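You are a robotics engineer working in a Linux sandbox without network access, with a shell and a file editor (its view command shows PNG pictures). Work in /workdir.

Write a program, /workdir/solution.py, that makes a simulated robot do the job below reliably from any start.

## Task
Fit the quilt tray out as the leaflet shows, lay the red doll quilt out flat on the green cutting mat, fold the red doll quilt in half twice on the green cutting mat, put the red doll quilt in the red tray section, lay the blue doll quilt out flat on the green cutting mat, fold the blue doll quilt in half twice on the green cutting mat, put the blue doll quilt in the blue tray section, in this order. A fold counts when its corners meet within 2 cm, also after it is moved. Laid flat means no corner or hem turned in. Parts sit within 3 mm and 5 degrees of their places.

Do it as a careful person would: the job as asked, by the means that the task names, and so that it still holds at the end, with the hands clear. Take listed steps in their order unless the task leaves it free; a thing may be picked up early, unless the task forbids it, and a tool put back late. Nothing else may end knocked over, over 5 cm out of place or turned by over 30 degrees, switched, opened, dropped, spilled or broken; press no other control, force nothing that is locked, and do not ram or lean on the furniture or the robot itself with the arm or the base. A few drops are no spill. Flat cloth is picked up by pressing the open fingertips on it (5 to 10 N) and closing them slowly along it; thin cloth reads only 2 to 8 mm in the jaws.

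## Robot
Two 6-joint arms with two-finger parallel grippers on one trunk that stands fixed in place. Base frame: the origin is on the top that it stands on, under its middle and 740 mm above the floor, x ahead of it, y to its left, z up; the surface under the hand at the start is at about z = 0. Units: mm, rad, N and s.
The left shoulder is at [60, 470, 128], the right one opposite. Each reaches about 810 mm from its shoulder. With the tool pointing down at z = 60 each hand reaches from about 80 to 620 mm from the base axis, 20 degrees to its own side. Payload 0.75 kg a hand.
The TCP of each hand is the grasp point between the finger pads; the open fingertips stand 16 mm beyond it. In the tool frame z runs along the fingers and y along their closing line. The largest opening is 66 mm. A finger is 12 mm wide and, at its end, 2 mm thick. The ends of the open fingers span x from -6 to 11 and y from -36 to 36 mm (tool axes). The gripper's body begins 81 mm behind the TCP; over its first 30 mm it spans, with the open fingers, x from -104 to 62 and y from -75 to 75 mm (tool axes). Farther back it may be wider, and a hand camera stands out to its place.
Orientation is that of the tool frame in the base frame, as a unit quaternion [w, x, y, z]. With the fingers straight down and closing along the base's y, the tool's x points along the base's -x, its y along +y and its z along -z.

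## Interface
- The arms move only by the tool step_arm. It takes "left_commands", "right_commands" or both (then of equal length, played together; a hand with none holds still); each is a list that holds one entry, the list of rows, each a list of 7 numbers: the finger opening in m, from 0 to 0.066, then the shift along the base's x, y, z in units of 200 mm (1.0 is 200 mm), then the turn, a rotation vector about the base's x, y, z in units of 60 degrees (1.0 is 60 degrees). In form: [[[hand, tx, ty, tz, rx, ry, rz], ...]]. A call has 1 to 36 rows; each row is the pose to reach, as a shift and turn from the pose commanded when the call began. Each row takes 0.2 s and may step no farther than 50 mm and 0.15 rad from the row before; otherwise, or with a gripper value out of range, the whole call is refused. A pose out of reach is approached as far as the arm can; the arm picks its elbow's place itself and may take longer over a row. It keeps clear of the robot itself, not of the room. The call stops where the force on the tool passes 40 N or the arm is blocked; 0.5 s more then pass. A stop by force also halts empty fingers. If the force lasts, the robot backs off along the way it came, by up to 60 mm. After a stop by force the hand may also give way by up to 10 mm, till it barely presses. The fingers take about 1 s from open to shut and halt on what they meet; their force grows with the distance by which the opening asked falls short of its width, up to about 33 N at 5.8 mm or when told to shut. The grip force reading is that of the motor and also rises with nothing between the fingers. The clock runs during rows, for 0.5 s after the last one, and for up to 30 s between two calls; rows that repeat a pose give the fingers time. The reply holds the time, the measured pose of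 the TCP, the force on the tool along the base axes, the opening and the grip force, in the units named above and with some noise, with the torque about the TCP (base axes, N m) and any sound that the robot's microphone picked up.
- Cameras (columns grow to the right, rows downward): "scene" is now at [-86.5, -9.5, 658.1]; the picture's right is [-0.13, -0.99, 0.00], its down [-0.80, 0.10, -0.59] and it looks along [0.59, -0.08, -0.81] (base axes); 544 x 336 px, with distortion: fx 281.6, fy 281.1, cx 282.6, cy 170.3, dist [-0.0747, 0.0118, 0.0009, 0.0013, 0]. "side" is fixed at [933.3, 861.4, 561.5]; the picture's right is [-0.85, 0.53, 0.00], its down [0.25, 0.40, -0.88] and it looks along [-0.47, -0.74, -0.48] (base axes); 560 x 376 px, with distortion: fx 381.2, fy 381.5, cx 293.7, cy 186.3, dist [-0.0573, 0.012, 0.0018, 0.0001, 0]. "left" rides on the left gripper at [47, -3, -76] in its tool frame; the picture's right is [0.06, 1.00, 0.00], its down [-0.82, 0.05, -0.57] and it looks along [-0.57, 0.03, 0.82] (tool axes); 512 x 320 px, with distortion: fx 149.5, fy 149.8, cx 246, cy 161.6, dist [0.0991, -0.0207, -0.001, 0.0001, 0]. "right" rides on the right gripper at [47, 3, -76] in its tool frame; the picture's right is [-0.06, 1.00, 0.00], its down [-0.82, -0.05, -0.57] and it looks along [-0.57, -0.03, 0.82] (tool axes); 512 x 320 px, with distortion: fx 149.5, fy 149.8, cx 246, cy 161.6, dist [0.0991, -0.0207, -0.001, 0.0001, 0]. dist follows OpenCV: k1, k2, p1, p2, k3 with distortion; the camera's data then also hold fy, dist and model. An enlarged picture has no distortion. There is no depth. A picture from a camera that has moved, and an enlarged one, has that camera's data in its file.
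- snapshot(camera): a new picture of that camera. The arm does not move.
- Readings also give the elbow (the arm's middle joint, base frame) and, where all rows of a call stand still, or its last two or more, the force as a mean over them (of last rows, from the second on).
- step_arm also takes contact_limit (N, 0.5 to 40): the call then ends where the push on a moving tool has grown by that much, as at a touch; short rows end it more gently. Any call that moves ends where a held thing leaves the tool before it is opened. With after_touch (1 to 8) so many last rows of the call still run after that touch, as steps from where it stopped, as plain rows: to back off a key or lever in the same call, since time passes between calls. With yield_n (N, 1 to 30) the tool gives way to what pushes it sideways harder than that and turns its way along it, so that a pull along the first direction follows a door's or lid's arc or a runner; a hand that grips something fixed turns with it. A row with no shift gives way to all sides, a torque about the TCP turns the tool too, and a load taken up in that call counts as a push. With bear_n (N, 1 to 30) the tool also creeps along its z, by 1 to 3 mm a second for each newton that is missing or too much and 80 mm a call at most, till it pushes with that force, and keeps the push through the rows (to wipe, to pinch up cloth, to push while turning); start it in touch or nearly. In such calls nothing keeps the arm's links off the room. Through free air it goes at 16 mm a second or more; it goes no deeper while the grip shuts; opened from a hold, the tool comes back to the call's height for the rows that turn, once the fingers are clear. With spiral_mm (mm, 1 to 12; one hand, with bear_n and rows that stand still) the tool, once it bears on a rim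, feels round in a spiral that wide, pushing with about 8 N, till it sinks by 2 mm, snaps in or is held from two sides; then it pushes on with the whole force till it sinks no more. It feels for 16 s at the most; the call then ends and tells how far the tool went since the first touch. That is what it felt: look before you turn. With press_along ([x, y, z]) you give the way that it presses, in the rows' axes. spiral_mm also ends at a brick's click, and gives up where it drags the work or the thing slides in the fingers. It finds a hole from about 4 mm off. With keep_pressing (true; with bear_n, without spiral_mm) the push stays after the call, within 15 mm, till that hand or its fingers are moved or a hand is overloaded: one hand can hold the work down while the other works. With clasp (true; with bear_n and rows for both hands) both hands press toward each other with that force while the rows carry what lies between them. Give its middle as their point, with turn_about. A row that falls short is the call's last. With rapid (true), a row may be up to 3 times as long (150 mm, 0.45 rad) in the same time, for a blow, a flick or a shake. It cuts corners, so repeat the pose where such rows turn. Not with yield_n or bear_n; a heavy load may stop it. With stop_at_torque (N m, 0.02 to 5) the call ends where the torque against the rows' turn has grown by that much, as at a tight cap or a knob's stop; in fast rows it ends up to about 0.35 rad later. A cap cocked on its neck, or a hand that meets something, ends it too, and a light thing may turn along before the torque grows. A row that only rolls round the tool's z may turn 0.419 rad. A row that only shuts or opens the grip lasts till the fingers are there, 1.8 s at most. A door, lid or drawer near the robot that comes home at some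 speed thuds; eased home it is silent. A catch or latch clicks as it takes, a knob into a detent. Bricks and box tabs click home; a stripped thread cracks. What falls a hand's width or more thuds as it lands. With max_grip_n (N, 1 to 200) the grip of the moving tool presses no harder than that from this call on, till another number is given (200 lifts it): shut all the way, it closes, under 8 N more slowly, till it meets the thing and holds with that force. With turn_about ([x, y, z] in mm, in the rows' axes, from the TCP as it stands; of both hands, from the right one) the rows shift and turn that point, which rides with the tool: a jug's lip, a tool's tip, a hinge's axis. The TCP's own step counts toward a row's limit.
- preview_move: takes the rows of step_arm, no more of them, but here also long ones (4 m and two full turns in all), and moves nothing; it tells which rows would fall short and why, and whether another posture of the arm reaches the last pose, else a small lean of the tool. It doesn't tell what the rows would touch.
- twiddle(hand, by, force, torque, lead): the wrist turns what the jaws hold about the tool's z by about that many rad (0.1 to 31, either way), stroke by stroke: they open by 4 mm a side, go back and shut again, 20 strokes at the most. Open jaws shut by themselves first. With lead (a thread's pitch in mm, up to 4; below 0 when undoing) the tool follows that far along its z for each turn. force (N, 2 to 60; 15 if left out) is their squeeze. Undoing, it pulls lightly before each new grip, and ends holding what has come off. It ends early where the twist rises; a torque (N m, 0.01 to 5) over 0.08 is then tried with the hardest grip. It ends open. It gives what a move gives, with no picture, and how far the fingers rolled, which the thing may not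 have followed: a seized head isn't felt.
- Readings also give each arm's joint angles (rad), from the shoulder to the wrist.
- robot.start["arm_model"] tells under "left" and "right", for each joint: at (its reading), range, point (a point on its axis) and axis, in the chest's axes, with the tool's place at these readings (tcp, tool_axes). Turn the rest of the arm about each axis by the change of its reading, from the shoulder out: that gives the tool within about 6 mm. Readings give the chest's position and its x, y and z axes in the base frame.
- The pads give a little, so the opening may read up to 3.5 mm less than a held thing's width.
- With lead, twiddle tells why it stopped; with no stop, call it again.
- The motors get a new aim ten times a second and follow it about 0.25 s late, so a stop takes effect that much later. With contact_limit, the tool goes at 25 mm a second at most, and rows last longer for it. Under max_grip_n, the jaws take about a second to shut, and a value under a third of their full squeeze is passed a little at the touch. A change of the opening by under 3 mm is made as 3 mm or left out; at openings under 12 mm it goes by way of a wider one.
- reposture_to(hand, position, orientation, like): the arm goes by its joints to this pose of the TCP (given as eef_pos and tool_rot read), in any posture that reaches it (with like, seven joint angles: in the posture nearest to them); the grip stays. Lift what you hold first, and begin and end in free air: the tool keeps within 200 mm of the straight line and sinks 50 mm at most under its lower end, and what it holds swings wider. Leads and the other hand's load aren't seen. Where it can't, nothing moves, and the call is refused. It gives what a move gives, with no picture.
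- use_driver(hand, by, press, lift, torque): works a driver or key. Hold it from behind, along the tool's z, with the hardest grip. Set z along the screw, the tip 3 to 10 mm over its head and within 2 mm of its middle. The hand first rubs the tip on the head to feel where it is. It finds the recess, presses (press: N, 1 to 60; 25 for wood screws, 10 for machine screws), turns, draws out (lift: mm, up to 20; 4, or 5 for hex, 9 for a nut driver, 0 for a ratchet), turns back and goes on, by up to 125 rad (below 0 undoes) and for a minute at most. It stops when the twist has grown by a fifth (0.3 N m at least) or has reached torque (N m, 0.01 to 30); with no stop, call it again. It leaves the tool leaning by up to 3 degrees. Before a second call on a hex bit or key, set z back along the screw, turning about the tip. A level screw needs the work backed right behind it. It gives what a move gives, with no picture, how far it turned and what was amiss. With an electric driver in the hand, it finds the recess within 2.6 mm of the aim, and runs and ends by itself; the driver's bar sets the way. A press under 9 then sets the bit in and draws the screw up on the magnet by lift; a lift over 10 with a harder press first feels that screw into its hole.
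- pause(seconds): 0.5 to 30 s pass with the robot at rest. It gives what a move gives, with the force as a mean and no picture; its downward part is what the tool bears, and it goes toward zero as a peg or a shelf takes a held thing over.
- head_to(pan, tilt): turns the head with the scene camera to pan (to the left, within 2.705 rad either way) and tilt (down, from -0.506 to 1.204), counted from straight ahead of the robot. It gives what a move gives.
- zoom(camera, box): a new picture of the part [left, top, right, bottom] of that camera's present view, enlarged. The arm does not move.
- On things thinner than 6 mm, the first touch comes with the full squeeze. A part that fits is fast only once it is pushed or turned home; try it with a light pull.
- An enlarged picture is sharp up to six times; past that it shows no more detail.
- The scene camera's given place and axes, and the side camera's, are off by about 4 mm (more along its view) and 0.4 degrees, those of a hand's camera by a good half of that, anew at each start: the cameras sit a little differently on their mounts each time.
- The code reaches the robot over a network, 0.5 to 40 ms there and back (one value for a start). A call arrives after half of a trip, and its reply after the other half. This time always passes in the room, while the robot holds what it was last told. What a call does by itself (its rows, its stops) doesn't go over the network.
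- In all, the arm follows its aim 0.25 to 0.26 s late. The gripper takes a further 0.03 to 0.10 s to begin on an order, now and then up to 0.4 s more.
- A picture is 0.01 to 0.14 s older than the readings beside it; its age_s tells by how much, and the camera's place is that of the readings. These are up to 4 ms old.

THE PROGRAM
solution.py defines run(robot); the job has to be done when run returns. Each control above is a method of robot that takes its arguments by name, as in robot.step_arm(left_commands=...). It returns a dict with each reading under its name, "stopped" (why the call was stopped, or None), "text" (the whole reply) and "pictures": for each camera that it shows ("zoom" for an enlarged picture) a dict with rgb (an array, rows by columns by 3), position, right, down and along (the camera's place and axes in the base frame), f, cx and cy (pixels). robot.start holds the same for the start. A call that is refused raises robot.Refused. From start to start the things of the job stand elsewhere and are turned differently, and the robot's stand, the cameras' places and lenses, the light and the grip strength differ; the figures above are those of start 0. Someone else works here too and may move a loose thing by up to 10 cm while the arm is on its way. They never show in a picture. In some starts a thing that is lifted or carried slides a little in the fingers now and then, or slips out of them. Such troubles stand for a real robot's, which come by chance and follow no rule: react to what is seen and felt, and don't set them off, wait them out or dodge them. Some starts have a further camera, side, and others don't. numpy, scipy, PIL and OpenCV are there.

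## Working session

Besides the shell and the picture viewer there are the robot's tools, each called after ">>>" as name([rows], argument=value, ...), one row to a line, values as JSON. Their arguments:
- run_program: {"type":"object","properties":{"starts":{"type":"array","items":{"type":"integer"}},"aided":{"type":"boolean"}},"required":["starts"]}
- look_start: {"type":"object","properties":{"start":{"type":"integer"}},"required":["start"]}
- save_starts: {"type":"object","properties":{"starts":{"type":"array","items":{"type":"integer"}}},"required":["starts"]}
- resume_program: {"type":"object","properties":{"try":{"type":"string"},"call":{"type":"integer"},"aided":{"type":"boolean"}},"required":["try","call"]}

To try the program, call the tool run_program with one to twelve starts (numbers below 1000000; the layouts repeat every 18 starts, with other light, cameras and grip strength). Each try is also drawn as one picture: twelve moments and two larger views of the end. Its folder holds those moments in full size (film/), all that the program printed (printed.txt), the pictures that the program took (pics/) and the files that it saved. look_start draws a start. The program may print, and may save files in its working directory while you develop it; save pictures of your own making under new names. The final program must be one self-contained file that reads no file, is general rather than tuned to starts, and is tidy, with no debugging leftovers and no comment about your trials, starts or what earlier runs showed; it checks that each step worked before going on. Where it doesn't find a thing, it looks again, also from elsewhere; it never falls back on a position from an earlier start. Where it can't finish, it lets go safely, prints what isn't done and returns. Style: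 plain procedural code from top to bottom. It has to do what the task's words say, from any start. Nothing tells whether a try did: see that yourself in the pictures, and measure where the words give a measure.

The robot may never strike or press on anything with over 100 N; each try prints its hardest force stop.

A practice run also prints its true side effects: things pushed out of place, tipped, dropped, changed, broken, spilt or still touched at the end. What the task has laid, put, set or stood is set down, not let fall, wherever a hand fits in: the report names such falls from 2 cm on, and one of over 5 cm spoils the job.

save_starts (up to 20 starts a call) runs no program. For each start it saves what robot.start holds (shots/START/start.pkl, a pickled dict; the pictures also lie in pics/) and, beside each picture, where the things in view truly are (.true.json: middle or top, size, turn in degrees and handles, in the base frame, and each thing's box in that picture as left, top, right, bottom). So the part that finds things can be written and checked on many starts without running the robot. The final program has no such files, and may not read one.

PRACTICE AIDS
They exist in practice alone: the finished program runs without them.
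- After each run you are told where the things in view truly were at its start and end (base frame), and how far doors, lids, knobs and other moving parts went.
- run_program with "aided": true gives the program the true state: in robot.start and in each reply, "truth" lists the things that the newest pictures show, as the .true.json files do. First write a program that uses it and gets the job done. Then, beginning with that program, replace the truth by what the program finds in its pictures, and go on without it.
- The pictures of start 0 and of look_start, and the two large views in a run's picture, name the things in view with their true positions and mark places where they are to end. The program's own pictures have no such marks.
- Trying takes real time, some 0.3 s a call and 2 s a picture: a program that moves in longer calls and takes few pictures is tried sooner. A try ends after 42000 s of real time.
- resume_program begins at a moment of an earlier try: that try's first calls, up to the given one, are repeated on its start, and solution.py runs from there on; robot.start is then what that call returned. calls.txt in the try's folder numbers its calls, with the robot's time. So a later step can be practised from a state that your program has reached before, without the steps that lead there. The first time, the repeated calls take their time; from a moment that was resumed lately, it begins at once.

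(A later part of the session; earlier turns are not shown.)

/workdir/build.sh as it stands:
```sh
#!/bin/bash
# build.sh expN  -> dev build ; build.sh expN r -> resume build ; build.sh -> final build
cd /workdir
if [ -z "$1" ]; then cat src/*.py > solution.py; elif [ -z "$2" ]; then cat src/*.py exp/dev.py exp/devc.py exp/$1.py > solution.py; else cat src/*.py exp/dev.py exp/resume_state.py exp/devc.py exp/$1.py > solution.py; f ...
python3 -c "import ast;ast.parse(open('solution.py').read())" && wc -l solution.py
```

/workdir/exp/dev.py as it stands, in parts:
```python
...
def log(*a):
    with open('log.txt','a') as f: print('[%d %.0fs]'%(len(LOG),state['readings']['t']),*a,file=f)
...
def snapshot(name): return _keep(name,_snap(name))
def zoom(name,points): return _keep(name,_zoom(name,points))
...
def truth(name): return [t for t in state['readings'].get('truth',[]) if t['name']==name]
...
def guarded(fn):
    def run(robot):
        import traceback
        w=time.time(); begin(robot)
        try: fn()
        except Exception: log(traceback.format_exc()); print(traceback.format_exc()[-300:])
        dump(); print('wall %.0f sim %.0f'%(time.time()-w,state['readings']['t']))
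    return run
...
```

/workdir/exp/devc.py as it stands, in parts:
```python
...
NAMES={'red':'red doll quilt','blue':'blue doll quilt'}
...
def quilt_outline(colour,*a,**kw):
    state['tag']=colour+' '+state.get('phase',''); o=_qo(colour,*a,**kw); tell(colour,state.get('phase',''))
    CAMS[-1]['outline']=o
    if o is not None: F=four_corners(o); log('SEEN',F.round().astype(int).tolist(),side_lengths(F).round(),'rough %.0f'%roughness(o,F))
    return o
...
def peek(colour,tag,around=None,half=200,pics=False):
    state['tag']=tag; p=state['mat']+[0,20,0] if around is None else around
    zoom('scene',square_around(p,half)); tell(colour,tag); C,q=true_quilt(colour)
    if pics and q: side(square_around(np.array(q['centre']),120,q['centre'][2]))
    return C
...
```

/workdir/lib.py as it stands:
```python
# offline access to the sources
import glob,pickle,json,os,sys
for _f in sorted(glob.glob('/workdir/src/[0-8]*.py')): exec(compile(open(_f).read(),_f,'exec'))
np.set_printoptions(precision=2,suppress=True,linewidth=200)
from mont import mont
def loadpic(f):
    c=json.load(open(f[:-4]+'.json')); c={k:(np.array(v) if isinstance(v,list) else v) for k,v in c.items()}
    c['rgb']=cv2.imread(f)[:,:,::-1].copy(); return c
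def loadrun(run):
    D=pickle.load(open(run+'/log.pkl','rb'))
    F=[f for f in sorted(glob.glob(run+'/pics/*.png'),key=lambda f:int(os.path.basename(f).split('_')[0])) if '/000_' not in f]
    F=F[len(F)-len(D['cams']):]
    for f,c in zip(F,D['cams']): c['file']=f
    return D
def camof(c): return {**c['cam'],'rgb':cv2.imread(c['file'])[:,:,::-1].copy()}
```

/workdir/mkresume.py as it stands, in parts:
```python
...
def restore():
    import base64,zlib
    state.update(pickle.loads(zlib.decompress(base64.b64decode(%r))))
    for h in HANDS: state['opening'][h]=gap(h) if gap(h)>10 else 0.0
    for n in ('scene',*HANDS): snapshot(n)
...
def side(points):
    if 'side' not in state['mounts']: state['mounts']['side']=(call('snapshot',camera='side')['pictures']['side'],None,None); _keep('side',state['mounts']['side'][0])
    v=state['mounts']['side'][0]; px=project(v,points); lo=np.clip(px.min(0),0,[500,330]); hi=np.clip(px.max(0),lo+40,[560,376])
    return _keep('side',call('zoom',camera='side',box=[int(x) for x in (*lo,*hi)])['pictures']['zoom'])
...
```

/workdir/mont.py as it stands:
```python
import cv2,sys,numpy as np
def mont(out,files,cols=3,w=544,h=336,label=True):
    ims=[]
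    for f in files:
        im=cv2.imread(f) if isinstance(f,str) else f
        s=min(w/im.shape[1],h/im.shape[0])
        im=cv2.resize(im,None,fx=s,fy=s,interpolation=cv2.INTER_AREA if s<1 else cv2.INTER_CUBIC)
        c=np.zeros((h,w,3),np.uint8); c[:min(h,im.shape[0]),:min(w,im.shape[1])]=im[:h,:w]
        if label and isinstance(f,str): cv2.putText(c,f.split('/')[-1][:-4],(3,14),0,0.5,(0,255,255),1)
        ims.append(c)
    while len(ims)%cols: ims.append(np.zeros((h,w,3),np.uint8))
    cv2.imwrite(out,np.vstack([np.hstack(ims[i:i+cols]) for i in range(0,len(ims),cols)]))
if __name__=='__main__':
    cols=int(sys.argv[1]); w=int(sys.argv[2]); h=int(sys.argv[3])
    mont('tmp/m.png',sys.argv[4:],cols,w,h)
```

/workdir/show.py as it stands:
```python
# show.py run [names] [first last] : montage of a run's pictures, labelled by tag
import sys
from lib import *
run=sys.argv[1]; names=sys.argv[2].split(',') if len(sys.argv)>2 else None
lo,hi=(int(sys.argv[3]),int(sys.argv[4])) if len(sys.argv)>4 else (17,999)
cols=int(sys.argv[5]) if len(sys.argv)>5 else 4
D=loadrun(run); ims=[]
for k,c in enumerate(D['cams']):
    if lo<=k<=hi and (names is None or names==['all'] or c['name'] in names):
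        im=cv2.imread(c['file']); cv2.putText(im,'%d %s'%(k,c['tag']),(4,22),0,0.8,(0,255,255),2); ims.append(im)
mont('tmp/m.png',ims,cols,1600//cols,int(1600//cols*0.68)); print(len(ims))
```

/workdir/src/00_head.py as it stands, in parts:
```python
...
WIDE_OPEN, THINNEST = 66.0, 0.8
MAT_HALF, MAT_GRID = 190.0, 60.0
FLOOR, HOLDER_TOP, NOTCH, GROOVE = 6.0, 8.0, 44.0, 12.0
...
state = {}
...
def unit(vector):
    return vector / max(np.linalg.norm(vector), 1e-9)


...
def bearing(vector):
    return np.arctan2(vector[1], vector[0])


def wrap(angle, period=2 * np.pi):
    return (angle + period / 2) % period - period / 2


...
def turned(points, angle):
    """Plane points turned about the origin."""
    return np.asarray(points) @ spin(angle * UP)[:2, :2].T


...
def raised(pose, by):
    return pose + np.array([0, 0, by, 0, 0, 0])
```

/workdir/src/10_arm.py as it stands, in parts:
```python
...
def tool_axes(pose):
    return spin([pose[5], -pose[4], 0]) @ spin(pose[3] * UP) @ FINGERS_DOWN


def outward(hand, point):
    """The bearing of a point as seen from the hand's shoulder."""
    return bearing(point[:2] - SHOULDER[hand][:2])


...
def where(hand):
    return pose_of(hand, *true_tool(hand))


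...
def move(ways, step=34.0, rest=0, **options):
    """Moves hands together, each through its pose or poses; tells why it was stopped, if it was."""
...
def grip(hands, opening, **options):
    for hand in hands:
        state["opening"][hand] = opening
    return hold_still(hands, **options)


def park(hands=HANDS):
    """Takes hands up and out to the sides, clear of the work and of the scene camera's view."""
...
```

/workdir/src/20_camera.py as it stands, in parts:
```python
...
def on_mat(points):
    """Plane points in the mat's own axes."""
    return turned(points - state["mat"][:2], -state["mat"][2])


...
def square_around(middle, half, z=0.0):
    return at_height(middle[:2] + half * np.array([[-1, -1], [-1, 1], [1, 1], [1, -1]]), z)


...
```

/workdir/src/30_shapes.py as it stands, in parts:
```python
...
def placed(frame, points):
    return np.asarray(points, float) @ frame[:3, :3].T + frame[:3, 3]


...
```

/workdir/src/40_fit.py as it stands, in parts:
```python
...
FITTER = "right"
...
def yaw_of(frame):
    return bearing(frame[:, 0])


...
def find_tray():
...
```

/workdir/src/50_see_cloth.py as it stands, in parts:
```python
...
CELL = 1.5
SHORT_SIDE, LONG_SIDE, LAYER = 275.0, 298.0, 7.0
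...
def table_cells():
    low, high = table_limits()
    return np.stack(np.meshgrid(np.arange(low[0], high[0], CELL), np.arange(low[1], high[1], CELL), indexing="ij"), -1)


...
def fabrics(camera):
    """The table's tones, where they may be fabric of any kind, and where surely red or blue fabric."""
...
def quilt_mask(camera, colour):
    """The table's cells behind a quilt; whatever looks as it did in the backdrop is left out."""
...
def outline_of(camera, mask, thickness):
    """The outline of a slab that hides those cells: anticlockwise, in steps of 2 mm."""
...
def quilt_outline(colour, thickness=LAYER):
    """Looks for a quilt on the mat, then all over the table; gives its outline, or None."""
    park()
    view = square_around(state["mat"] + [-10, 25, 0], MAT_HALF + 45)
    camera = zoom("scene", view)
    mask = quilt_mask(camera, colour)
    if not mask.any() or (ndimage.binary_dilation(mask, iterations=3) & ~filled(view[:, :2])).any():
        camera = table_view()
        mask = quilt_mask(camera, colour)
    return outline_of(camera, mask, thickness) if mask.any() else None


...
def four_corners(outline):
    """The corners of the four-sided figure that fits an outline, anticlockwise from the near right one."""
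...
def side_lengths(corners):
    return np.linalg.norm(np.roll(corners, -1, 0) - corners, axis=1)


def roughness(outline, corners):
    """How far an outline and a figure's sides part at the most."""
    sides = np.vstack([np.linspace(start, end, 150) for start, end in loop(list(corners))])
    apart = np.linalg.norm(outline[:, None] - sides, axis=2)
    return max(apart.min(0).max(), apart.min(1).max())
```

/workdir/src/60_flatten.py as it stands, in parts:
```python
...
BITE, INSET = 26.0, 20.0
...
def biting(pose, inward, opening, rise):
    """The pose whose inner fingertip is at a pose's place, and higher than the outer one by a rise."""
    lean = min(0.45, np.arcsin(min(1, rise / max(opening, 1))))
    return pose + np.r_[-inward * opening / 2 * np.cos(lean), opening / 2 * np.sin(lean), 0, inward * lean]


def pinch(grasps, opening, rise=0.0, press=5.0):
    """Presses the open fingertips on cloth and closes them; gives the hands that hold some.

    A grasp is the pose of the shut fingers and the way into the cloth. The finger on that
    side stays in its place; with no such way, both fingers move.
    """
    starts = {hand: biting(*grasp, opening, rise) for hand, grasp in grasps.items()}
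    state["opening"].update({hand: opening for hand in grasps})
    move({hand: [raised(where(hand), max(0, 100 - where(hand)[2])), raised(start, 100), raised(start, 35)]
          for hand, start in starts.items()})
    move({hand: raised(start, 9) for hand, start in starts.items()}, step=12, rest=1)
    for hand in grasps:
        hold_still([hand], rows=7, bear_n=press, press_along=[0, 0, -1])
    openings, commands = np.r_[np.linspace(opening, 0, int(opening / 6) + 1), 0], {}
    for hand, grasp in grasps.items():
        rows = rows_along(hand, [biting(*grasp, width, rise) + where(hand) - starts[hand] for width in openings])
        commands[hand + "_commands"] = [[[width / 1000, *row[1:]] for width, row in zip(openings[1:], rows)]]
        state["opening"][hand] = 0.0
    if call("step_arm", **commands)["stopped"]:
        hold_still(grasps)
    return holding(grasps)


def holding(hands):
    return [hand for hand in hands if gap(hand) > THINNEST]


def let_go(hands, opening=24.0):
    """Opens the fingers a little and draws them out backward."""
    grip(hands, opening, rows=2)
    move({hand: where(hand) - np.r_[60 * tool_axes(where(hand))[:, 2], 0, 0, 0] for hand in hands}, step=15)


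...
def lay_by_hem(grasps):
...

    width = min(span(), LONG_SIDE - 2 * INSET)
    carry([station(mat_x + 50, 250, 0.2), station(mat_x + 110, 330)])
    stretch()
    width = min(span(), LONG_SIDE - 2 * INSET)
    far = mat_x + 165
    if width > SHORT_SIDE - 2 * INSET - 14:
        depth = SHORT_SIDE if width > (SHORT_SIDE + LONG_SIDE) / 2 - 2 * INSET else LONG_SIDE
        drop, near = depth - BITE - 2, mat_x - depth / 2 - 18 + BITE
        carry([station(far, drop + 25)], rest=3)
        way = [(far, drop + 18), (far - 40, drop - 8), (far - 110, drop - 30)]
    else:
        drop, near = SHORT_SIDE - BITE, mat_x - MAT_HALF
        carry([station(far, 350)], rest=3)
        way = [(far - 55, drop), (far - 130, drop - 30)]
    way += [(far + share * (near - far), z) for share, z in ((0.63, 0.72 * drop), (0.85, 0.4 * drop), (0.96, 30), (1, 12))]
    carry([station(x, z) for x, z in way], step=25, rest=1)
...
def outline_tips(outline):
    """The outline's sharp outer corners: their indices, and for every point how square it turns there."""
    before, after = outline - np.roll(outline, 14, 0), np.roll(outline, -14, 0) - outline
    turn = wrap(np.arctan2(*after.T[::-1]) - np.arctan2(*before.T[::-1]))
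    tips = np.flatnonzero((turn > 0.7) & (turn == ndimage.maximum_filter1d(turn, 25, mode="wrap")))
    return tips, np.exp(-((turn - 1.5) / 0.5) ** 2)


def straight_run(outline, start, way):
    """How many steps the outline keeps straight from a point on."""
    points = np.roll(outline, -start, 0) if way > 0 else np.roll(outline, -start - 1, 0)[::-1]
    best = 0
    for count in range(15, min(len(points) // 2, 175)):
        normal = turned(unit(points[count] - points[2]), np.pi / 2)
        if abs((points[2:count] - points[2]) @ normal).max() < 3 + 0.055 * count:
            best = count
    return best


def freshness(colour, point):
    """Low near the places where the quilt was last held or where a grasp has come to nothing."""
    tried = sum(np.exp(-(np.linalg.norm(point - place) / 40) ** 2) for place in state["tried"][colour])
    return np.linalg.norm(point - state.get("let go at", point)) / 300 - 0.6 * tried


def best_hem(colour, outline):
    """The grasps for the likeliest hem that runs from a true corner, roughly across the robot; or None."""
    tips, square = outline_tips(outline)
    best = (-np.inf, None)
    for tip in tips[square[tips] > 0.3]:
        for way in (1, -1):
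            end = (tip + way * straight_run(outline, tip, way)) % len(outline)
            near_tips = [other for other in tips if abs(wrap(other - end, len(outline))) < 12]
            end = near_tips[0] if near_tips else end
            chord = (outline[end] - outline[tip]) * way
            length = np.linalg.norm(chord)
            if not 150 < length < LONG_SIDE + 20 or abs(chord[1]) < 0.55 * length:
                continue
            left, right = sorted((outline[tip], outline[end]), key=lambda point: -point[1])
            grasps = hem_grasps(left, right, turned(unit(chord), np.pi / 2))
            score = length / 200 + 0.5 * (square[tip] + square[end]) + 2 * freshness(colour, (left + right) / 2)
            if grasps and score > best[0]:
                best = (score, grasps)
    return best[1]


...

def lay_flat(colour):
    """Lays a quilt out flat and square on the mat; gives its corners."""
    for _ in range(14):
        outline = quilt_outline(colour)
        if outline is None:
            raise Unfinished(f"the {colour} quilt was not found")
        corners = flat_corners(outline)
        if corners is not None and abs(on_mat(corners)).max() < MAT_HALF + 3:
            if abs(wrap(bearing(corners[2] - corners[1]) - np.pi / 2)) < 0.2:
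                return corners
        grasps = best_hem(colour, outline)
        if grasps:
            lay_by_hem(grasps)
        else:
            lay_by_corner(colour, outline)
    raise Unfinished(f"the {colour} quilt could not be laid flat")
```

>>> resume_program(try="031_start2", call=101, aided=true)

```text
start 2: the program ran to its end; ended at 235 s after 38 calls; force stops 0; side effects: none; picture: runs/032_start2/film.png
truly, at the start (base frame, mm): oak quilt tray middle [382.0, -418.0, 25.0], turned -91.0 degrees; tray divider middle [291.0, -233.0, 36.0], turned 0.0 degrees; cedar block middle [421.0, -234.0, 24.0], turned 0.0 degrees; lavender block middle [481.0, -234.0, 24.0], turned 0.0 degrees; cedar block middle [541.0, -234.0, 24.0], turned 0.0 degrees; red doll quilt middle [298.0, 218.0, 20.0], its own corners [[296.0, 214.0, 3.0], [377.0, 276.0, 10.0], [418.0, 149.0, 22.0], [221.0, 128.0, 3.0]], 35% lying open; green cutting mat top [380.0, -50.0, 0.0], turned -90.0 degrees; red tray section top [278.0, -416.0, 6.0], turned -91.0 degrees; blue doll quilt middle [548.0, 211.0, 22.0], its own corners [[460.0, 215.0, 3.0], [576.0, 277.0, 3.0], [668.0, 195.0, 9.0], [546.0, 214.0, 74.0]], 28% lying open; blue tray section top [486.0, -420.0, 6.0], turned -91.0 degrees; fittings holder middle [376.0, -233.0, 10.0], turned -90.0 degrees
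truly, at the end (base frame, mm): oak quilt tray middle [382.0, -418.0, 25.0], turned -91.0 degrees; tray divider middle [291.0, -233.0, 36.0], turned 0.0 degrees; cedar block middle [421.0, -234.0, 24.0], turned 0.0 degrees; lavender block middle [481.0, -234.0, 24.0], turned 0.0 degrees; cedar block middle [541.0, -234.0, 24.0], turned 0.0 degrees; red doll quilt middle [280.0, -111.0, 18.0], its own corners [[210.0, -186.0, 20.0], [297.0, -126.0, 3.0], [218.0, -190.0, 7.0], [217.0, -199.0, 19.0]], 27% lying open; green cutting mat top [380.0, -50.0, 0.0], turned -90.0 degrees; red tray section top [278.0, -416.0, 6.0], turned -91.0 degrees; blue doll quilt middle [548.0, 211.0, 22.0], its own corners [[460.0, 215.0, 3.0], [576.0, 277.0, 3.0], [668.0, 195.0, 9.0], [546.0, 214.0, 74.0]], 28% lying open; blue tray section top [486.0, -420.0, 6.0], turned -91.0 degrees; fittings holder middle [376.0, -233.0, 10.0], turned -90.0 degrees
wall 535 sim 235
```

```bash
cd /workdir && grep -E "TRUE|PINCH|stopped|Error" runs/032_start2/log.txt | cut -c1-200; python3 show.py runs/032_start2 side,right 0 99 5; python3 - <<'E'
from lib import *
D=loadrun('runs/031_start2'); state.update(D['state'])
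o=[c['outline'] for c in D['cams'] if 'outline' in c][2]
t,s=outline_tips(o)
for k in t: print(k,o[k],s[k].round(2),straight_run(o,k,1),straight_run(o,k,-1),len(o))
E
```

```text
[4 191s] TRUE red  pack at [ 205. -184.] order [1 2 3 0] d [[-4, -4], [0, -12], [-4, 0]] z [ 3.  8. 14. 21.] top 31.0 SPREAD 13
[10 202s] PINCH {'right': ('(224.2 -169.5 0.0 | 52.8 0.0 0.0)', 11.4)}
[11 202s] TRUE red pinched pack at [ 213. -187.] order [1 2 0 3] d [[-9, -3], [-10, 7], [-4, -7]] z [ 2.  8. 19. 20.] top 42.0 SPREAD 15
[15 205s] TRUE red hang pack at [ 247. -155.] order [1 2 3 0] d [[19, 28], [21, 23], [16, 36]] z [ 44. 231. 244. 246.] top 273.0 SPREAD 39
[18 211s] TRUE red down [[206, -187, 19], [285, -129, 3], [208, -197, 5], [211, -200, 19]] open 0.24 top 44.0
[21 212s] TRUE red open 16 [[204, -185, 19], [285, -129, 3], [206, -194, 5], [212, -198, 20]] open 0.24 top 44.0
[24 218s] TRUE red open 24 [[201, -184, 17], [285, -129, 3], [207, -194, 5], [212, -198, 19]] open 0.24 top 44.0
[27 223s] TRUE red open 34 [[201, -186, 16], [285, -129, 3], [208, -194, 6], [210, -199, 15]] open 0.25 top 43.0
[30 229s] TRUE red open 46 [[200, -185, 17], [285, -129, 3], [207, -192, 6], [207, -198, 15]] open 0.26 top 44.0
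[33 230s] TRUE red open 66 [[202, -190, 20], [285, -129, 3], [208, -194, 6], [209, -202, 14]] open 0.26 top 43.0
[37 235s] TRUE red  [[198, -188, 20], [285, -129, 3], [206, -192, 7], [205, -201, 19]] open 0.27 top 44.0
13
0 [160.58 -78.26] 0.08 15 65 490
76 [ 258.64 -186.29] 0.95 133 67 490
226 [428.41  56.8 ] 0.98 119 134 490
363 [185.87 160.34] 1.0 101 26 490
```

View /workdir/tmp/m.png

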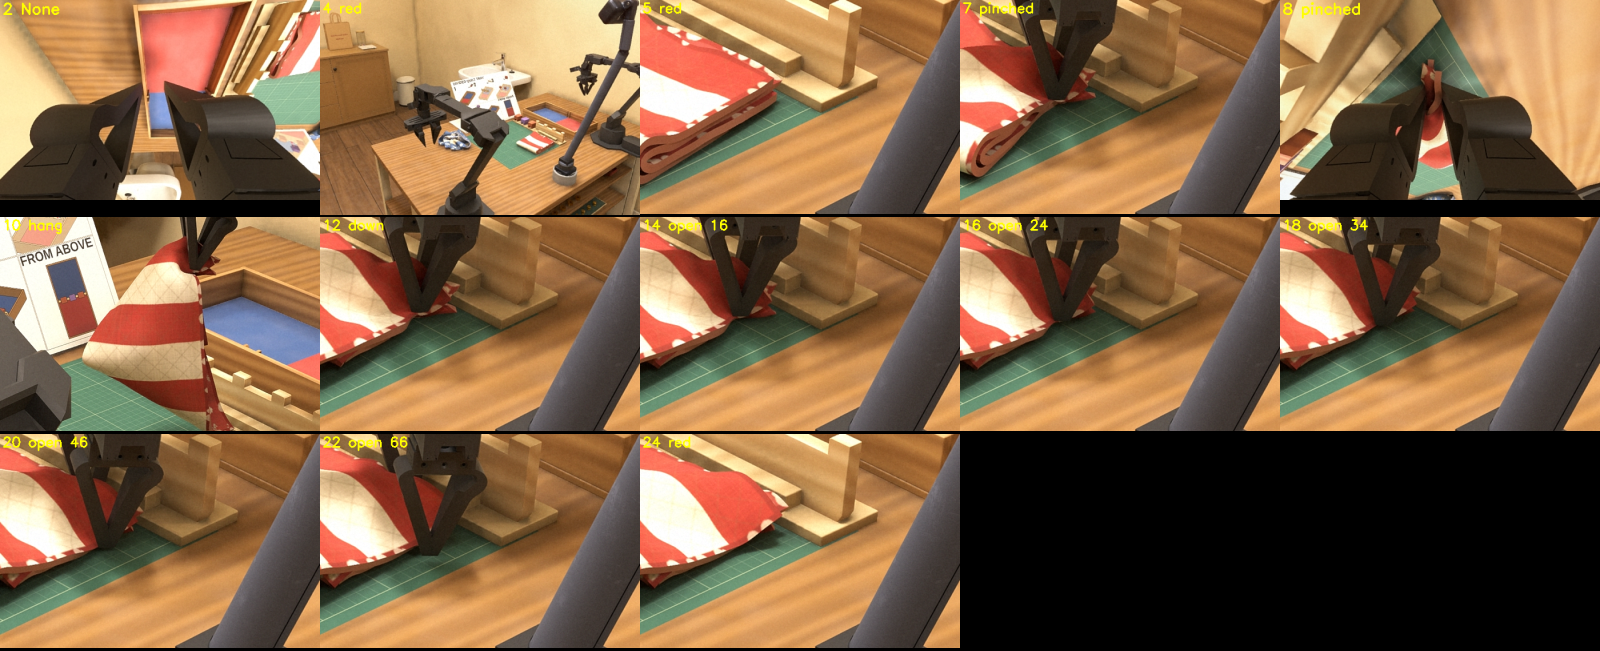

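```bash
cd /workdir
python3 - <<'E'
s=open('src/60_flatten.py').read()
s=s.replace("lean = min(0.45, np.arcsin(min(1, rise / max(opening, 1))))","lean = np.arcsin(rise / max(opening, 25 + 0.3 * max(rise - 11, 0) + max(rise - 11, 0)))")
open('src/60_flatten.py','w').write(s)
E
cat > exp/f3.py <<'E'
def main():
    restore(); h='right'
    F=four_corners(quilt_outline('red',24)); u=unit(F[0]+F[3]-F[1]-F[2]); K=F[1]+0.4*(F[2]-F[1]); side(square_around(K,90,10))
    yaw=outward(h,K)+wrap(bearing(u)+np.pi/2-outward(h,K),np.pi)
    G=np.r_[K+u*40,0,yaw,0,0]
    pinch({h:(G,u)},58,rise=18,press=5); peek('red','pinched'); side(square_around(K,90,10)); snapshot(h)
    move({h:[G+np.r_[u*s,z,0,u*l] for s,z,l in ((0,40,0.5),(15,100,0.4),(30,150,0.4),(30,190,0.4))]},step=20,rest=3); peek('red','hang',pics=True)
    move({h:[G+np.r_[u*s,z,0,u*l] for s,z,l in ((100,170,0.45),(100,125,0.45),(80,100,0.5),(45,70,0.5),(12,38,0.5),(0,18,0.5))]},step=15,rest=1)
    peek('red','down'); side(square_around(K,90,10))
    grip([h],40); peek('red','open'); side(square_around(K,90,10))
    move({h:where(h)-np.r_[70*tool_axes(where(h))[:,2],0,0,0]},step=12); quilt_outline('red',30); side(square_around(K,90,10))
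run=guarded(main)
E
./build.sh f3 r
```

```text
1567 solution.py
```

>>> resume_program(try="031_start2", call=101, aided=true)

```text
start 2: the program ran to its end; ended at 219 s after 26 calls; force stops 0; side effects: none; picture: runs/033_start2/film.png
truly, at the start (base frame, mm): oak quilt tray middle [382.0, -418.0, 25.0], turned -91.0 degrees; tray divider middle [291.0, -233.0, 36.0], turned 0.0 degrees; cedar block middle [421.0, -234.0, 24.0], turned 0.0 degrees; lavender block middle [481.0, -234.0, 24.0], turned 0.0 degrees; cedar block middle [541.0, -234.0, 24.0], turned 0.0 degrees; red doll quilt middle [298.0, 218.0, 20.0], its own corners [[296.0, 214.0, 3.0], [377.0, 276.0, 10.0], [418.0, 149.0, 22.0], [221.0, 128.0, 3.0]], 35% lying open; green cutting mat top [380.0, -50.0, 0.0], turned -90.0 degrees; red tray section top [278.0, -416.0, 6.0], turned -91.0 degrees; blue doll quilt middle [548.0, 211.0, 22.0], its own corners [[460.0, 215.0, 3.0], [576.0, 277.0, 3.0], [668.0, 195.0, 9.0], [546.0, 214.0, 74.0]], 28% lying open; blue tray section top [486.0, -420.0, 6.0], turned -91.0 degrees; fittings holder middle [376.0, -233.0, 10.0], turned -90.0 degrees
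truly, at the end (base frame, mm): oak quilt tray middle [382.0, -418.0, 25.0], turned -91.0 degrees; tray divider middle [291.0, -233.0, 36.0], turned 0.0 degrees; cedar block middle [421.0, -234.0, 24.0], turned 0.0 degrees; lavender block middle [481.0, -234.0, 24.0], turned 0.0 degrees; cedar block middle [541.0, -234.0, 24.0], turned 0.0 degrees; red doll quilt middle [261.0, -114.0, 12.0], its own corners [[207.0, -188.0, 22.0], [221.0, -196.0, 3.0], [213.0, -196.0, 8.0], [214.0, -202.0, 16.0]], 27% lying open; green cutting mat top [380.0, -50.0, 0.0], turned -90.0 degrees; red tray section top [278.0, -416.0, 6.0], turned -91.0 degrees; blue doll quilt middle [548.0, 211.0, 22.0], its own corners [[460.0, 215.0, 3.0], [576.0, 277.0, 3.0], [668.0, 195.0, 9.0], [546.0, 214.0, 74.0]], 28% lying open; blue tray section top [486.0, -420.0, 6.0], turned -91.0 degrees; fittings holder middle [376.0, -233.0, 10.0], turned -90.0 degrees
wall 319 sim 218
```

```bash
cd /workdir && R=$(ls -d runs/* | tail -1); echo $R; grep -E "TRUE|PINCH|stopped|Error" $R/log.txt | cut -c1-200; python3 show.py $R side,right 5 99 4
```

```text
runs/033_start2
[4 191s] TRUE red  pack at [ 205. -184.] order [1 2 3 0] d [[-4, -4], [0, -12], [-4, 0]] z [ 3.  8. 14. 21.] top 31.0 SPREAD 13
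[10 202s] PINCH {'right': ('(290.5 -122.0 0.0 | 98.2 0.0 0.0)', 9.9)}
[11 202s] TRUE red pinched pack at [ 211. -186.] order [1 2 3 0] d [[-4, -4], [0, -11], [-4, 1]] z [ 3.  8. 14. 21.] top 54.0 SPREAD 13
[15 205s] TRUE red hang pack at [ 270. -183.] order [1 2 0 3] d [[-11, -1], [-36, 1], [-28, -14]] z [76. 79. 89. 89.] top 220.0 SPREAD 36
[18 209s] TRUE red down pack at [ 209. -198.] order [1 2 3 0] d [[-9, 0], [-7, -5], [-15, 9]] z [ 3.  8. 16. 21.] top 58.0 SPREAD 17
[21 210s] TRUE red open pack at [ 209. -198.] order [1 2 3 0] d [[-8, 0], [-7, -6], [-15, 8]] z [ 3.  8. 15. 21.] top 38.0 SPREAD 17
[25 218s] TRUE red  pack at [ 209. -198.] order [1 2 3 0] d [[-8, 0], [-7, -6], [-14, 8]] z [ 3.  8. 16. 22.] top 32.0 SPREAD 16
7
```

View /workdir/tmp/m.png

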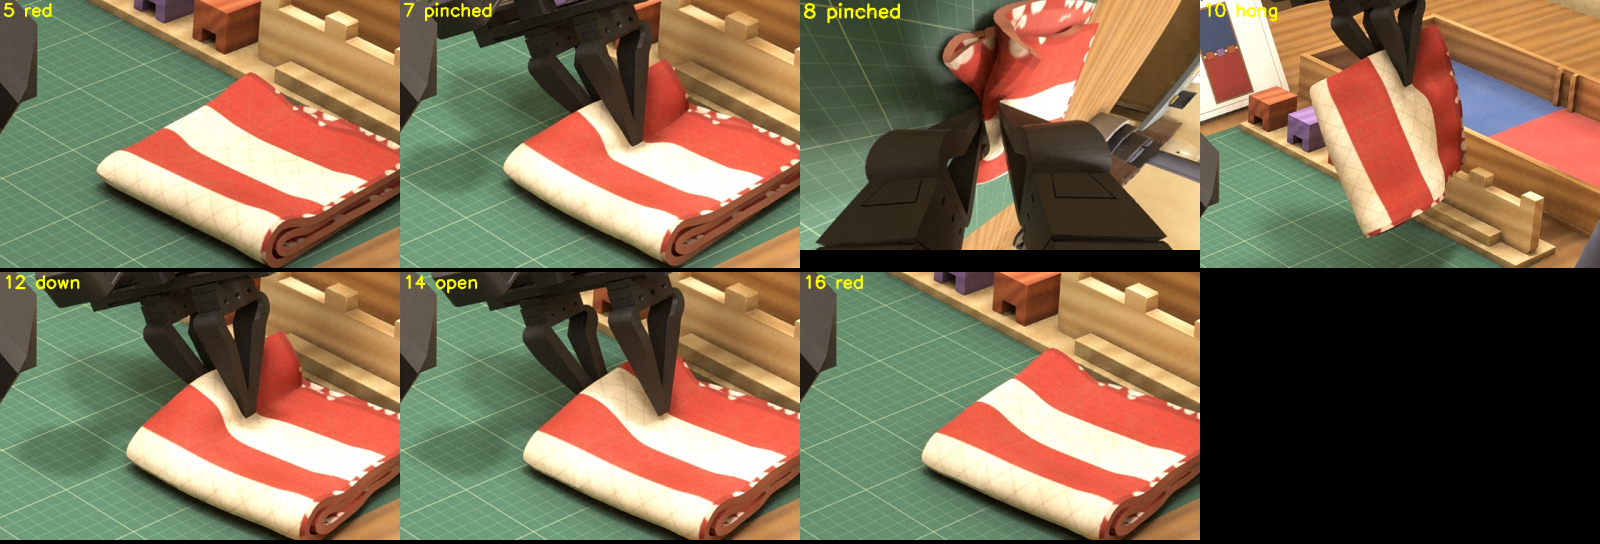

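```bash
cd /workdir
python3 - <<'E'
from lib import *
D=loadrun('runs/031_start2'); state.update(D['state'])
o=[c['outline'] for c in D['cams'] if 'outline' in c][2]
p=o[76:227]; n=turned(unit(p[-1]-p[0]),np.pi/2); print(((p-p[0])@n)[::5].round(), np.linalg.norm(p[-1]-p[0]))
p=o[226:364]; n=turned(unit(p[-1]-p[0]),np.pi/2); print(((p-p[0])@n)[::5].round(), np.linalg.norm(p[-1]-p[0]))
E
```

```text
[  0.  -3.  -4.  -5.  -6.  -8.  -9. -10. -10. -12. -12. -13. -14. -14. -13. -13. -13. -14. -14. -13. -13. -12. -11. -10.  -8.  -7.  -7.  -5.  -4.  -3.   0.] 296.5017851886146
[  0.  -3.  -4.  -5.  -6.  -7.  -9.  -9. -10. -12. -13. -14. -15. -16. -17. -21. -16. -16. -15. -16. -16. -17. -18. -19. -16. -12.  -8.  -3.] 263.71303293914093
```

```bash
cd /workdir && python3 - <<'E'
s=open('src/60_flatten.py').read()
s=s.replace("lean = np.arcsin(rise / max(opening, 25 + 0.3 * max(rise - 11, 0) + max(rise - 11, 0)))","lean = np.arcsin(rise / max(opening, 11 + 1.3 * rise))")
old=s[s.index('def straight_run'):s.index('def freshness')]
s=s.replace(old,'''def hem_end(outline, tips, start, way):
    """Where the outline, followed from a tip, meets the next tip or stops being about straight."""
    order = (start + way * np.arange(min(len(outline) // 2, 175))) % len(outline)
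    points, end = outline[order], start
    for count in range(15, len(order)):
        normal = turned(unit(points[count] - points[2]), np.pi / 2)
        if abs((points[2:count] - points[2]) @ normal).max() < 4 + 0.09 * count:
            end = order[count]
            if end in tips:
                break
    return end


''')
s=s.replace('''            end = (tip + way * straight_run(outline, tip, way)) % len(outline)
            near_tips = [other for other in tips if abs(wrap(other - end, len(outline))) < 12]
            end = near_tips[0] if near_tips else end
''','''            end = hem_end(outline, tips, tip, way)
''')
s=s.replace("drop, near = depth - BITE - 2, mat_x - depth / 2 - 18 + BITE","drop, near = depth - BITE - 2, mat_x - 162 + BITE")
s=s.replace('''        if corners is not None and abs(on_mat(corners)).max() < MAT_HALF + 3:
            if abs(wrap(bearing(corners[2] - corners[1]) - np.pi / 2)) < 0.2:
                return corners
''','''        if corners is not None and well_placed(corners):
            return corners
''')
s=s.replace('''def lay_flat(''','''def well_placed(corners):
    """Whether a flat quilt lies all on the mat, about square to it and near enough to be folded."""
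    own = on_mat(corners)
    return abs(own).max() < MAT_HALF - 2 and own[:, 0].mean() < 5 and abs(own[1, 0] - own[2, 0]) < 45


def lay_flat(''')
s=s.replace('''    move({hand: raised(start, 9) for hand''','''    if quilt_has_moved():
        return []
    move({hand: raised(start, 9) for hand''')
open('src/60_flatten.py','w').write(s)
s=open('src/50_see_cloth.py').read()
s=s.replace('''    return outline_of(camera, mask, thickness) if mask.any() else None
''','''    state["last seen"] = colour, mask, fabrics(camera)[2][colour]
    return outline_of(camera, mask, thickness) if mask.any() else None


def quilt_has_moved():
    """Whether the quilt that was last looked at shows somewhere else now; the hands may hide some of it."""
    colour, mask, dyed = state["last seen"]
    camera = zoom("scene", square_around(table_cells()[mask].mean(0), 230))
    known = ndimage.binary_dilation(mask | dyed | state["fixtures"], iterations=5)
    new = ndimage.binary_opening(quilt_mask(camera, colour) & fabrics(camera)[2][colour] & ~known, iterations=2)
    return new.sum() * CELL ** 2 > 400
''')
open('src/50_see_cloth.py','w').write(s)
E
cat >> src/70_fold.py <<'E'


def folded_corners(colour, layers):
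    """The corners of a neatly folded quilt's outline, or None."""
    outline = quilt_outline(colour, 8 + 4 * layers)
    if outline is None:
        return None
    corners = four_corners(outline)
    sides = side_lengths(corners)
    least, most = (SHORT_SIDE - 12, LONG_SIDE + 24) if layers == 2 else (125, 175)
    neat = 118 < min(sides[::2]) <= max(sides[::2]) < 165 and least < min(sides[1::2]) <= max(sides[1::2]) < most
    return corners if neat and roughness(outline, corners) < 16 else None


# ---------------------------------------------------------------- putting a quilt away

def toward_divider(colour):
    return state["tray"][:2, 0] * (1 if colour == "red" else -1)


def put_away(colour, corners):
    """Takes a folded quilt by its first crease, where the layers hang together, and lays it in its section."""
    near_right, far_right, far_left, near_left = corners
    inward, depth = unit(near_right + near_left - far_right - far_left), side_lengths(corners)[::2].mean()
    tip = (far_right + far_left) / 2 + 40 * inward
    find_tray()
    yaw = yaw_of(state["tray"]) + np.pi / 2 + bearing(inward) - bearing(toward_divider(colour))
    grasp = np.r_[tip, 0, outward(FITTER, tip) + wrap(yaw - outward(FITTER, tip)), 0, 0]
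    if pinch({FITTER: (grasp, inward)}, 58.0, rise=18.0):
        move({FITTER: [grasp + np.r_[ahead * inward, z, 0, lean * inward]
                       for ahead, z, lean in ((0, 40, 0.5), (15, 100, 0.4), (30, 150, 0.4), (30, 220, 0.4))]}, step=20)
    if not holding([FITTER]):
        let_go([FITTER], WIDE_OPEN)
        return False
    way = toward_divider(colour)
    place = np.r_[state["tray"][:2, 3] - way * (22 + depth - 40), FLOOR, yaw_of(state["tray"]) + np.pi / 2, 0, 0]
    path = [place + np.r_[ahead * way, z, 0, lean * way] for ahead, z, lean in (
        (68, 214, 0.5), (68, depth - 5, 0.5), (74, depth - 26, 0.55), (47, depth - 48, 0.55),
        (19, 60, 0.5), (4, 34, 0.45), (0, 18, 0.4))]
    move({FITTER: path[0]}, step=22, rest=5)
    move({FITTER: path[1:]}, step=14, rest=1)
    let_go([FITTER], 38.0)
    return True
E
cat > src/90_main.py <<'E'
E
cat > exp/f4.py <<'E'
_move2=move
def move(ways,**kw):
    r=_move2(ways,**kw)
    if state.get('watch') and kw.get('step') in (22,14):
        mid=placed(state['tray'],[-104 if state['watch']=='red' else 104,0,0]); peek(state['watch'],'stow %d'%kw['step'],mid,170); side(square_around(mid,140,60))
    return r
def stow(colour,c):
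    state['watch']=colour; ok=put_away(colour,c); state['watch']=None; park()
    mid=placed(state['tray'],[-104 if colour=='red' else 104,0,0]); peek(colour,'stowed',mid,170); side(square_around(mid,140,30))
    q=truth(NAMES[colour])
    if q: log('BOX',q[0]['corners'],q[0]['centre'])
    return ok
def main():
    restore(); stow('red',folded_corners('red',4))
run=guarded(main)
E
./build.sh f4 r
```

```text
1630 solution.py
```

>>> resume_program(try="031_start2", call=101, aided=true)

```text
start 2: the program ran to its end; ended at 225 s after 24 calls; force stops 0; side effects: none; picture: runs/034_start2/film.png
truly, at the start (base frame, mm): oak quilt tray middle [382.0, -418.0, 25.0], turned -91.0 degrees; tray divider middle [291.0, -233.0, 36.0], turned 0.0 degrees; cedar block middle [421.0, -234.0, 24.0], turned 0.0 degrees; lavender block middle [481.0, -234.0, 24.0], turned 0.0 degrees; cedar block middle [541.0, -234.0, 24.0], turned 0.0 degrees; red doll quilt middle [298.0, 218.0, 20.0], its own corners [[296.0, 214.0, 3.0], [377.0, 276.0, 10.0], [418.0, 149.0, 22.0], [221.0, 128.0, 3.0]], 35% lying open; green cutting mat top [380.0, -50.0, 0.0], turned -90.0 degrees; red tray section top [278.0, -416.0, 6.0], turned -91.0 degrees; blue doll quilt middle [548.0, 211.0, 22.0], its own corners [[460.0, 215.0, 3.0], [576.0, 277.0, 3.0], [668.0, 195.0, 9.0], [546.0, 214.0, 74.0]], 28% lying open; blue tray section top [486.0, -420.0, 6.0], turned -91.0 degrees; fittings holder middle [376.0, -233.0, 10.0], turned -90.0 degrees
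truly, at the end (base frame, mm): oak quilt tray middle [382.0, -418.0, 25.0], turned -91.0 degrees; tray divider middle [291.0, -233.0, 36.0], turned 0.0 degrees; cedar block middle [421.0, -234.0, 24.0], turned 0.0 degrees; lavender block middle [481.0, -234.0, 24.0], turned 0.0 degrees; cedar block middle [541.0, -234.0, 24.0], turned 0.0 degrees; red doll quilt middle [299.0, -423.0, 22.0], its own corners [[371.0, -367.0, 17.0], [331.0, -365.0, 9.0], [343.0, -357.0, 10.0], [354.0, -350.0, 13.0]], 26% lying open; green cutting mat top [380.0, -50.0, 0.0], turned -90.0 degrees; red tray section top [278.0, -416.0, 6.0], turned -91.0 degrees; blue doll quilt middle [548.0, 211.0, 22.0], its own corners [[460.0, 215.0, 3.0], [576.0, 277.0, 3.0], [668.0, 195.0, 9.0], [546.0, 214.0, 74.0]], 28% lying open; blue tray section top [486.0, -420.0, 6.0], turned -91.0 degrees; fittings holder middle [376.0, -233.0, 10.0], turned -90.0 degrees
wall 507 sim 226
```

```bash
cd /workdir && R=$(ls -d runs/* | tail -1); echo $R; grep -E "TRUE|PINCH|stopped|Error|BOX|move right" $R/log.txt | cut -c1-200; python3 show.py $R side,scene 6 99 4
```

```text
runs/034_start2
[4 191s] TRUE red  pack at [ 205. -184.] order [1 2 3 0] d [[-4, -4], [0, -12], [-4, 0]] z [ 3.  8. 14. 21.] top 31.0 SPREAD 13
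[6 196s]   move right (316.1 -103.4 44.0 | -81.8 -17.9 -2.6) err (-0.4 -2.4 -4.1 | -0.5 -0.9 -1.2) F [0.8, 0.3, 3.2] gap 58.1 
[8 197s]   move right (316.1 -103.4 18.0 | -81.8 -17.9 -2.6) err (-0.6 -2.1 -1.1 | 0.4 -0.0 -0.7) F [1.6, 0.5, 3.6] gap 58.1 
[10 202s] PINCH {'right': ('(288.8 -107.3 0.0 | -81.8 0.0 0.0)', 9.9)}
[11 204s]   move right (259.2 -111.6 220.0 | -81.8 -22.7 -3.3) err (-2.8 2.9 -6.7 | 0.6 0.0 -1.5) F [-5.4, -9.2, -4.0] gap 9.9 
[13 214s]   move right (320.4 -419.3 220.0 | 88.3 28.6 -0.8) err (-3.1 -1.1 2.1 | -1.0 -1.5 -1.2) F [4.3, 2.1, 3.1] gap 9.5 
[14 214s] TRUE red stow 22 pack at [ 308. -384.] order [1 2 3 0] d [[5, 9], [15, 21], [30, 9]] z [101. 108. 114. 119.] top 251.0 SPREAD 31
[17 218s]   move right (252.4 -417.3 24.0 | 88.3 22.9 -0.7) err (0.7 -2.0 13.5 | 0.8 2.4 -0.3) F [0.6, 1.9, 1.8] gap 9.5 
[18 218s] TRUE red stow 14 pack at [ 317. -368.] order [1 2 3 0] d [[12, 8], [23, 15], [40, -2]] z [ 9. 11. 13. 17.] top 64.0 SPREAD 40
[21 221s]   move right (227.2 -418.1 91.5 | 89.9 25.1 -1.0) err (3.1 1.4 4.2 | -0.2 0.9 0.3) F [1.1, 0.5, -4.3] gap 38.4 
[22 226s]   move right (250.0 -490.0 200.0 | 0.0 0.0 0.0) err (0.8 0.7 -2.1 | 0.0 -0.6 -0.2) F [-4.8, 0.4, -4.1] gap 38.4 
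[23 226s] TRUE red stowed pack at [ 318. -368.] order [1 2 3 0] d [[12, 8], [23, 15], [40, -2]] z [ 9. 10. 13. 17.] top 46.0 SPREAD 40
[24 226s] BOX [[241.0, -347.0, 46.0], [227.0, -481.0, 20.0], [360.0, -503.0, 17.0], [371.0, -367.0, 17.0]] [299.0, -423.0, 22.0]
7
```

View /workdir/tmp/m.png

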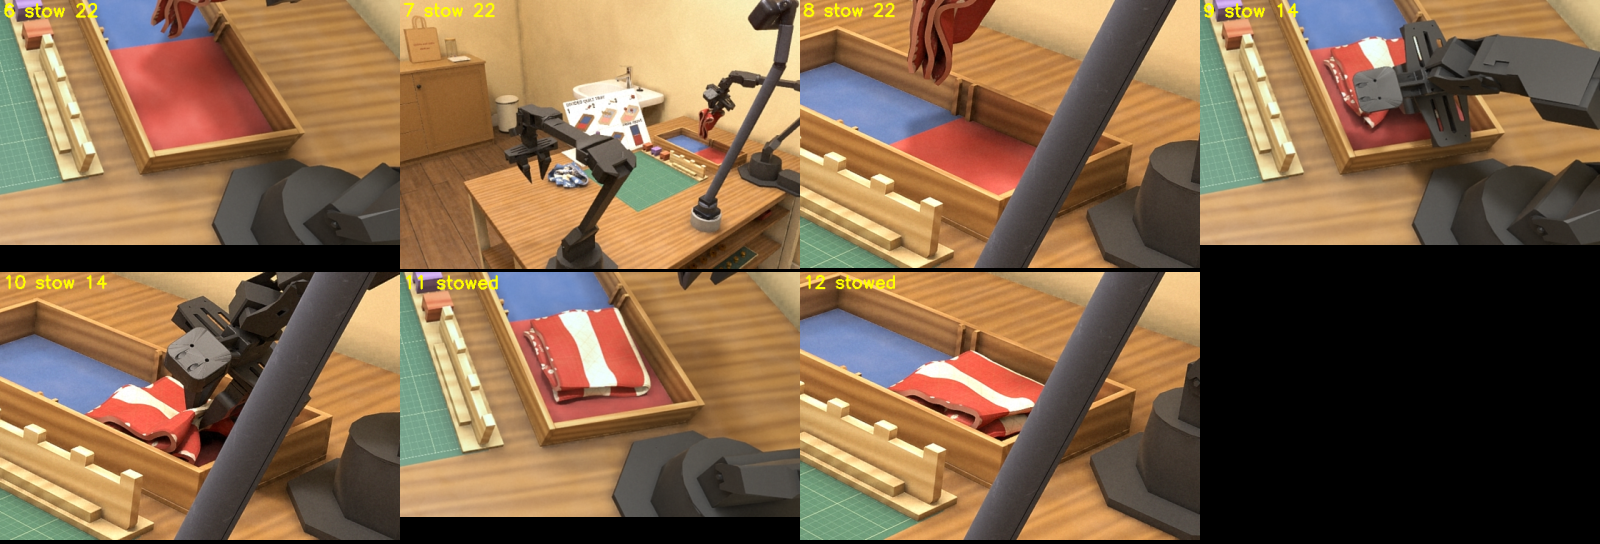

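```bash
cd /workdir
python3 - <<'E'
s=open('src/70_fold.py').read()
s=s[:s.index('def toward_divider')]+'''SECTION = {"red": -105.0, "blue": 105.0}
# The way in over the tray's left wall: distance from the tray's middle line, height and lean.
WAY_IN = ((125, 215, 0.5), (115, 162, 0.5), (83, 135, 0.55), (53, 105, 0.6), (26, 72, 0.6), (3, 44, 0.55),
          (-18, 29, 0.45), (-32, 23, 0.4))


def put_away(colour, corners):
    """Takes a folded quilt by its first crease, where the layers hang together, and draws it into its section."""
    near_right, far_right, far_left, near_left = corners
    inward = unit(near_right + near_left - far_right - far_left)
    tip = (far_right + far_left) / 2 + 40 * inward
    grasp = np.r_[tip, 0, bearing(-inward) + np.pi / 2, 0, 0]
    if pinch({FITTER: (grasp, inward)}, 58.0, rise=18.0):
        move({FITTER: [grasp + np.r_[ahead * inward, z, 0, lean * inward]
                       for ahead, z, lean in ((0, 40, 0.5), (15, 100, 0.4), (30, 150, 0.4), (30, 215, 0.4))]}, step=20)
    if not holding([FITTER]):
        let_go([FITTER], WIDE_OPEN)
        return False
    find_tray()
    tray = state["tray"]
    middle = SECTION[colour] + (corners.mean(0) - tip) @ turned(inward, np.pi / 2)
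    way = [np.r_[placed(tray, [middle, across, z]), yaw_of(tray), lean * tray[:2, 1]] for across, z, lean in WAY_IN]
    move({FITTER: way[0]}, step=22, rest=4)
    move({FITTER: way[1:]}, step=14, rest=1)
    let_go([FITTER], 38.0)
    return True
'''
open('src/70_fold.py','w').write(s)
E
./build.sh f4 r
```

```text
1629 solution.py
```

>>> resume_program(try="031_start2", call=101, aided=true)

```text
start 2: the program ran to its end; ended at 225 s after 23 calls; force stops 0; side effects: none; picture: runs/035_start2/film.png
truly, at the start (base frame, mm): oak quilt tray middle [382.0, -418.0, 25.0], turned -91.0 degrees; tray divider middle [291.0, -233.0, 36.0], turned 0.0 degrees; cedar block middle [421.0, -234.0, 24.0], turned 0.0 degrees; lavender block middle [481.0, -234.0, 24.0], turned 0.0 degrees; cedar block middle [541.0, -234.0, 24.0], turned 0.0 degrees; red doll quilt middle [298.0, 218.0, 20.0], its own corners [[296.0, 214.0, 3.0], [377.0, 276.0, 10.0], [418.0, 149.0, 22.0], [221.0, 128.0, 3.0]], 35% lying open; green cutting mat top [380.0, -50.0, 0.0], turned -90.0 degrees; red tray section top [278.0, -416.0, 6.0], turned -91.0 degrees; blue doll quilt middle [548.0, 211.0, 22.0], its own corners [[460.0, 215.0, 3.0], [576.0, 277.0, 3.0], [668.0, 195.0, 9.0], [546.0, 214.0, 74.0]], 28% lying open; blue tray section top [486.0, -420.0, 6.0], turned -91.0 degrees; fittings holder middle [376.0, -233.0, 10.0], turned -90.0 degrees
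truly, at the end (base frame, mm): oak quilt tray middle [382.0, -418.0, 25.0], turned -91.0 degrees; tray divider middle [291.0, -233.0, 36.0], turned 0.0 degrees; cedar block middle [421.0, -234.0, 24.0], turned 0.0 degrees; lavender block middle [481.0, -234.0, 24.0], turned 0.0 degrees; cedar block middle [541.0, -234.0, 24.0], turned 0.0 degrees; red doll quilt middle [275.0, -403.0, 19.0], its own corners [[206.0, -344.0, 28.0], [219.0, -323.0, 13.0], [199.0, -349.0, 9.0], [193.0, -346.0, 22.0]], 28% lying open; green cutting mat top [380.0, -50.0, 0.0], turned -90.0 degrees; red tray section top [278.0, -416.0, 6.0], turned -91.0 degrees; blue doll quilt middle [548.0, 211.0, 22.0], its own corners [[460.0, 215.0, 3.0], [576.0, 277.0, 3.0], [668.0, 195.0, 9.0], [546.0, 214.0, 74.0]], 28% lying open; blue tray section top [486.0, -420.0, 6.0], turned -91.0 degrees; fittings holder middle [376.0, -233.0, 10.0], turned -90.0 degrees
wall 390 sim 225
```

```bash
cd /workdir && R=$(ls -d runs/* | tail -1); echo $R; grep -E "TRUE|PINCH|stopped|Error|BOX|move right" $R/log.txt | tail -9 | cut -c1-200; python3 show.py $R side,scene 8 99 5
```

```text
runs/035_start2
[10 204s]   move right (259.2 -111.6 215.0 | 98.2 -22.7 -3.3) err (-4.2 3.3 -9.1 | 0.7 -0.8 -1.6) F [-5.9, -8.8, -4.3] gap 8.4 
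[12 210s]   move right (266.9 -292.5 214.4 | -1.7 0.9 28.6) err (-2.4 -1.9 2.1 | 1.2 0.1 -1.7) F [5.3, 3.3, 1.4] gap 8.4 
[13 210s] TRUE red stow 22 pack at [ 229. -304.] order [1 2 3 0] d [[-24, -3], [-32, 8], [-21, 18]] z [ 73. 101. 109. 115.] top 244.0 SPREAD 33
[16 215s]   move right (262.6 -449.7 22.6 | -1.7 0.7 22.9) err (-1.9 3.2 3.1 | -0.9 -0.3 1.3) F [-4.4, 2.6, 3.8] gap 8.4 
[17 215s] TRUE red stow 14 pack at [ 187. -351.] order [2 1 3 0] d [[19, 26], [-6, 2], [6, 5]] z [ 9. 13. 22. 28.] top 56.0 SPREAD 35
[20 222s]   move right (260.6 -472.9 79.6 | -2.9 0.2 23.8) err (2.7 -1.5 1.9 | 0.1 1.0 -0.3) F [0.6, 0.2, -5.3] gap 38.4 
[21 225s]   move right (250.0 -490.0 200.0 | 0.0 0.0 0.0) err (0.6 1.1 -1.5 | 0.5 -0.4 0.0) F [-4.3, 0.0, -3.7] gap 38.4 
[22 225s] TRUE red stowed pack at [ 186. -351.] order [2 1 3 0] d [[20, 26], [-6, 3], [7, 5]] z [ 9. 13. 22. 28.] top 40.0 SPREAD 35
[23 225s] BOX [[351.0, -337.0, 15.0], [193.0, -346.0, 22.0], [209.0, -475.0, 39.0], [342.0, -473.0, 16.0]] [275.0, -403.0, 19.0]
5
```

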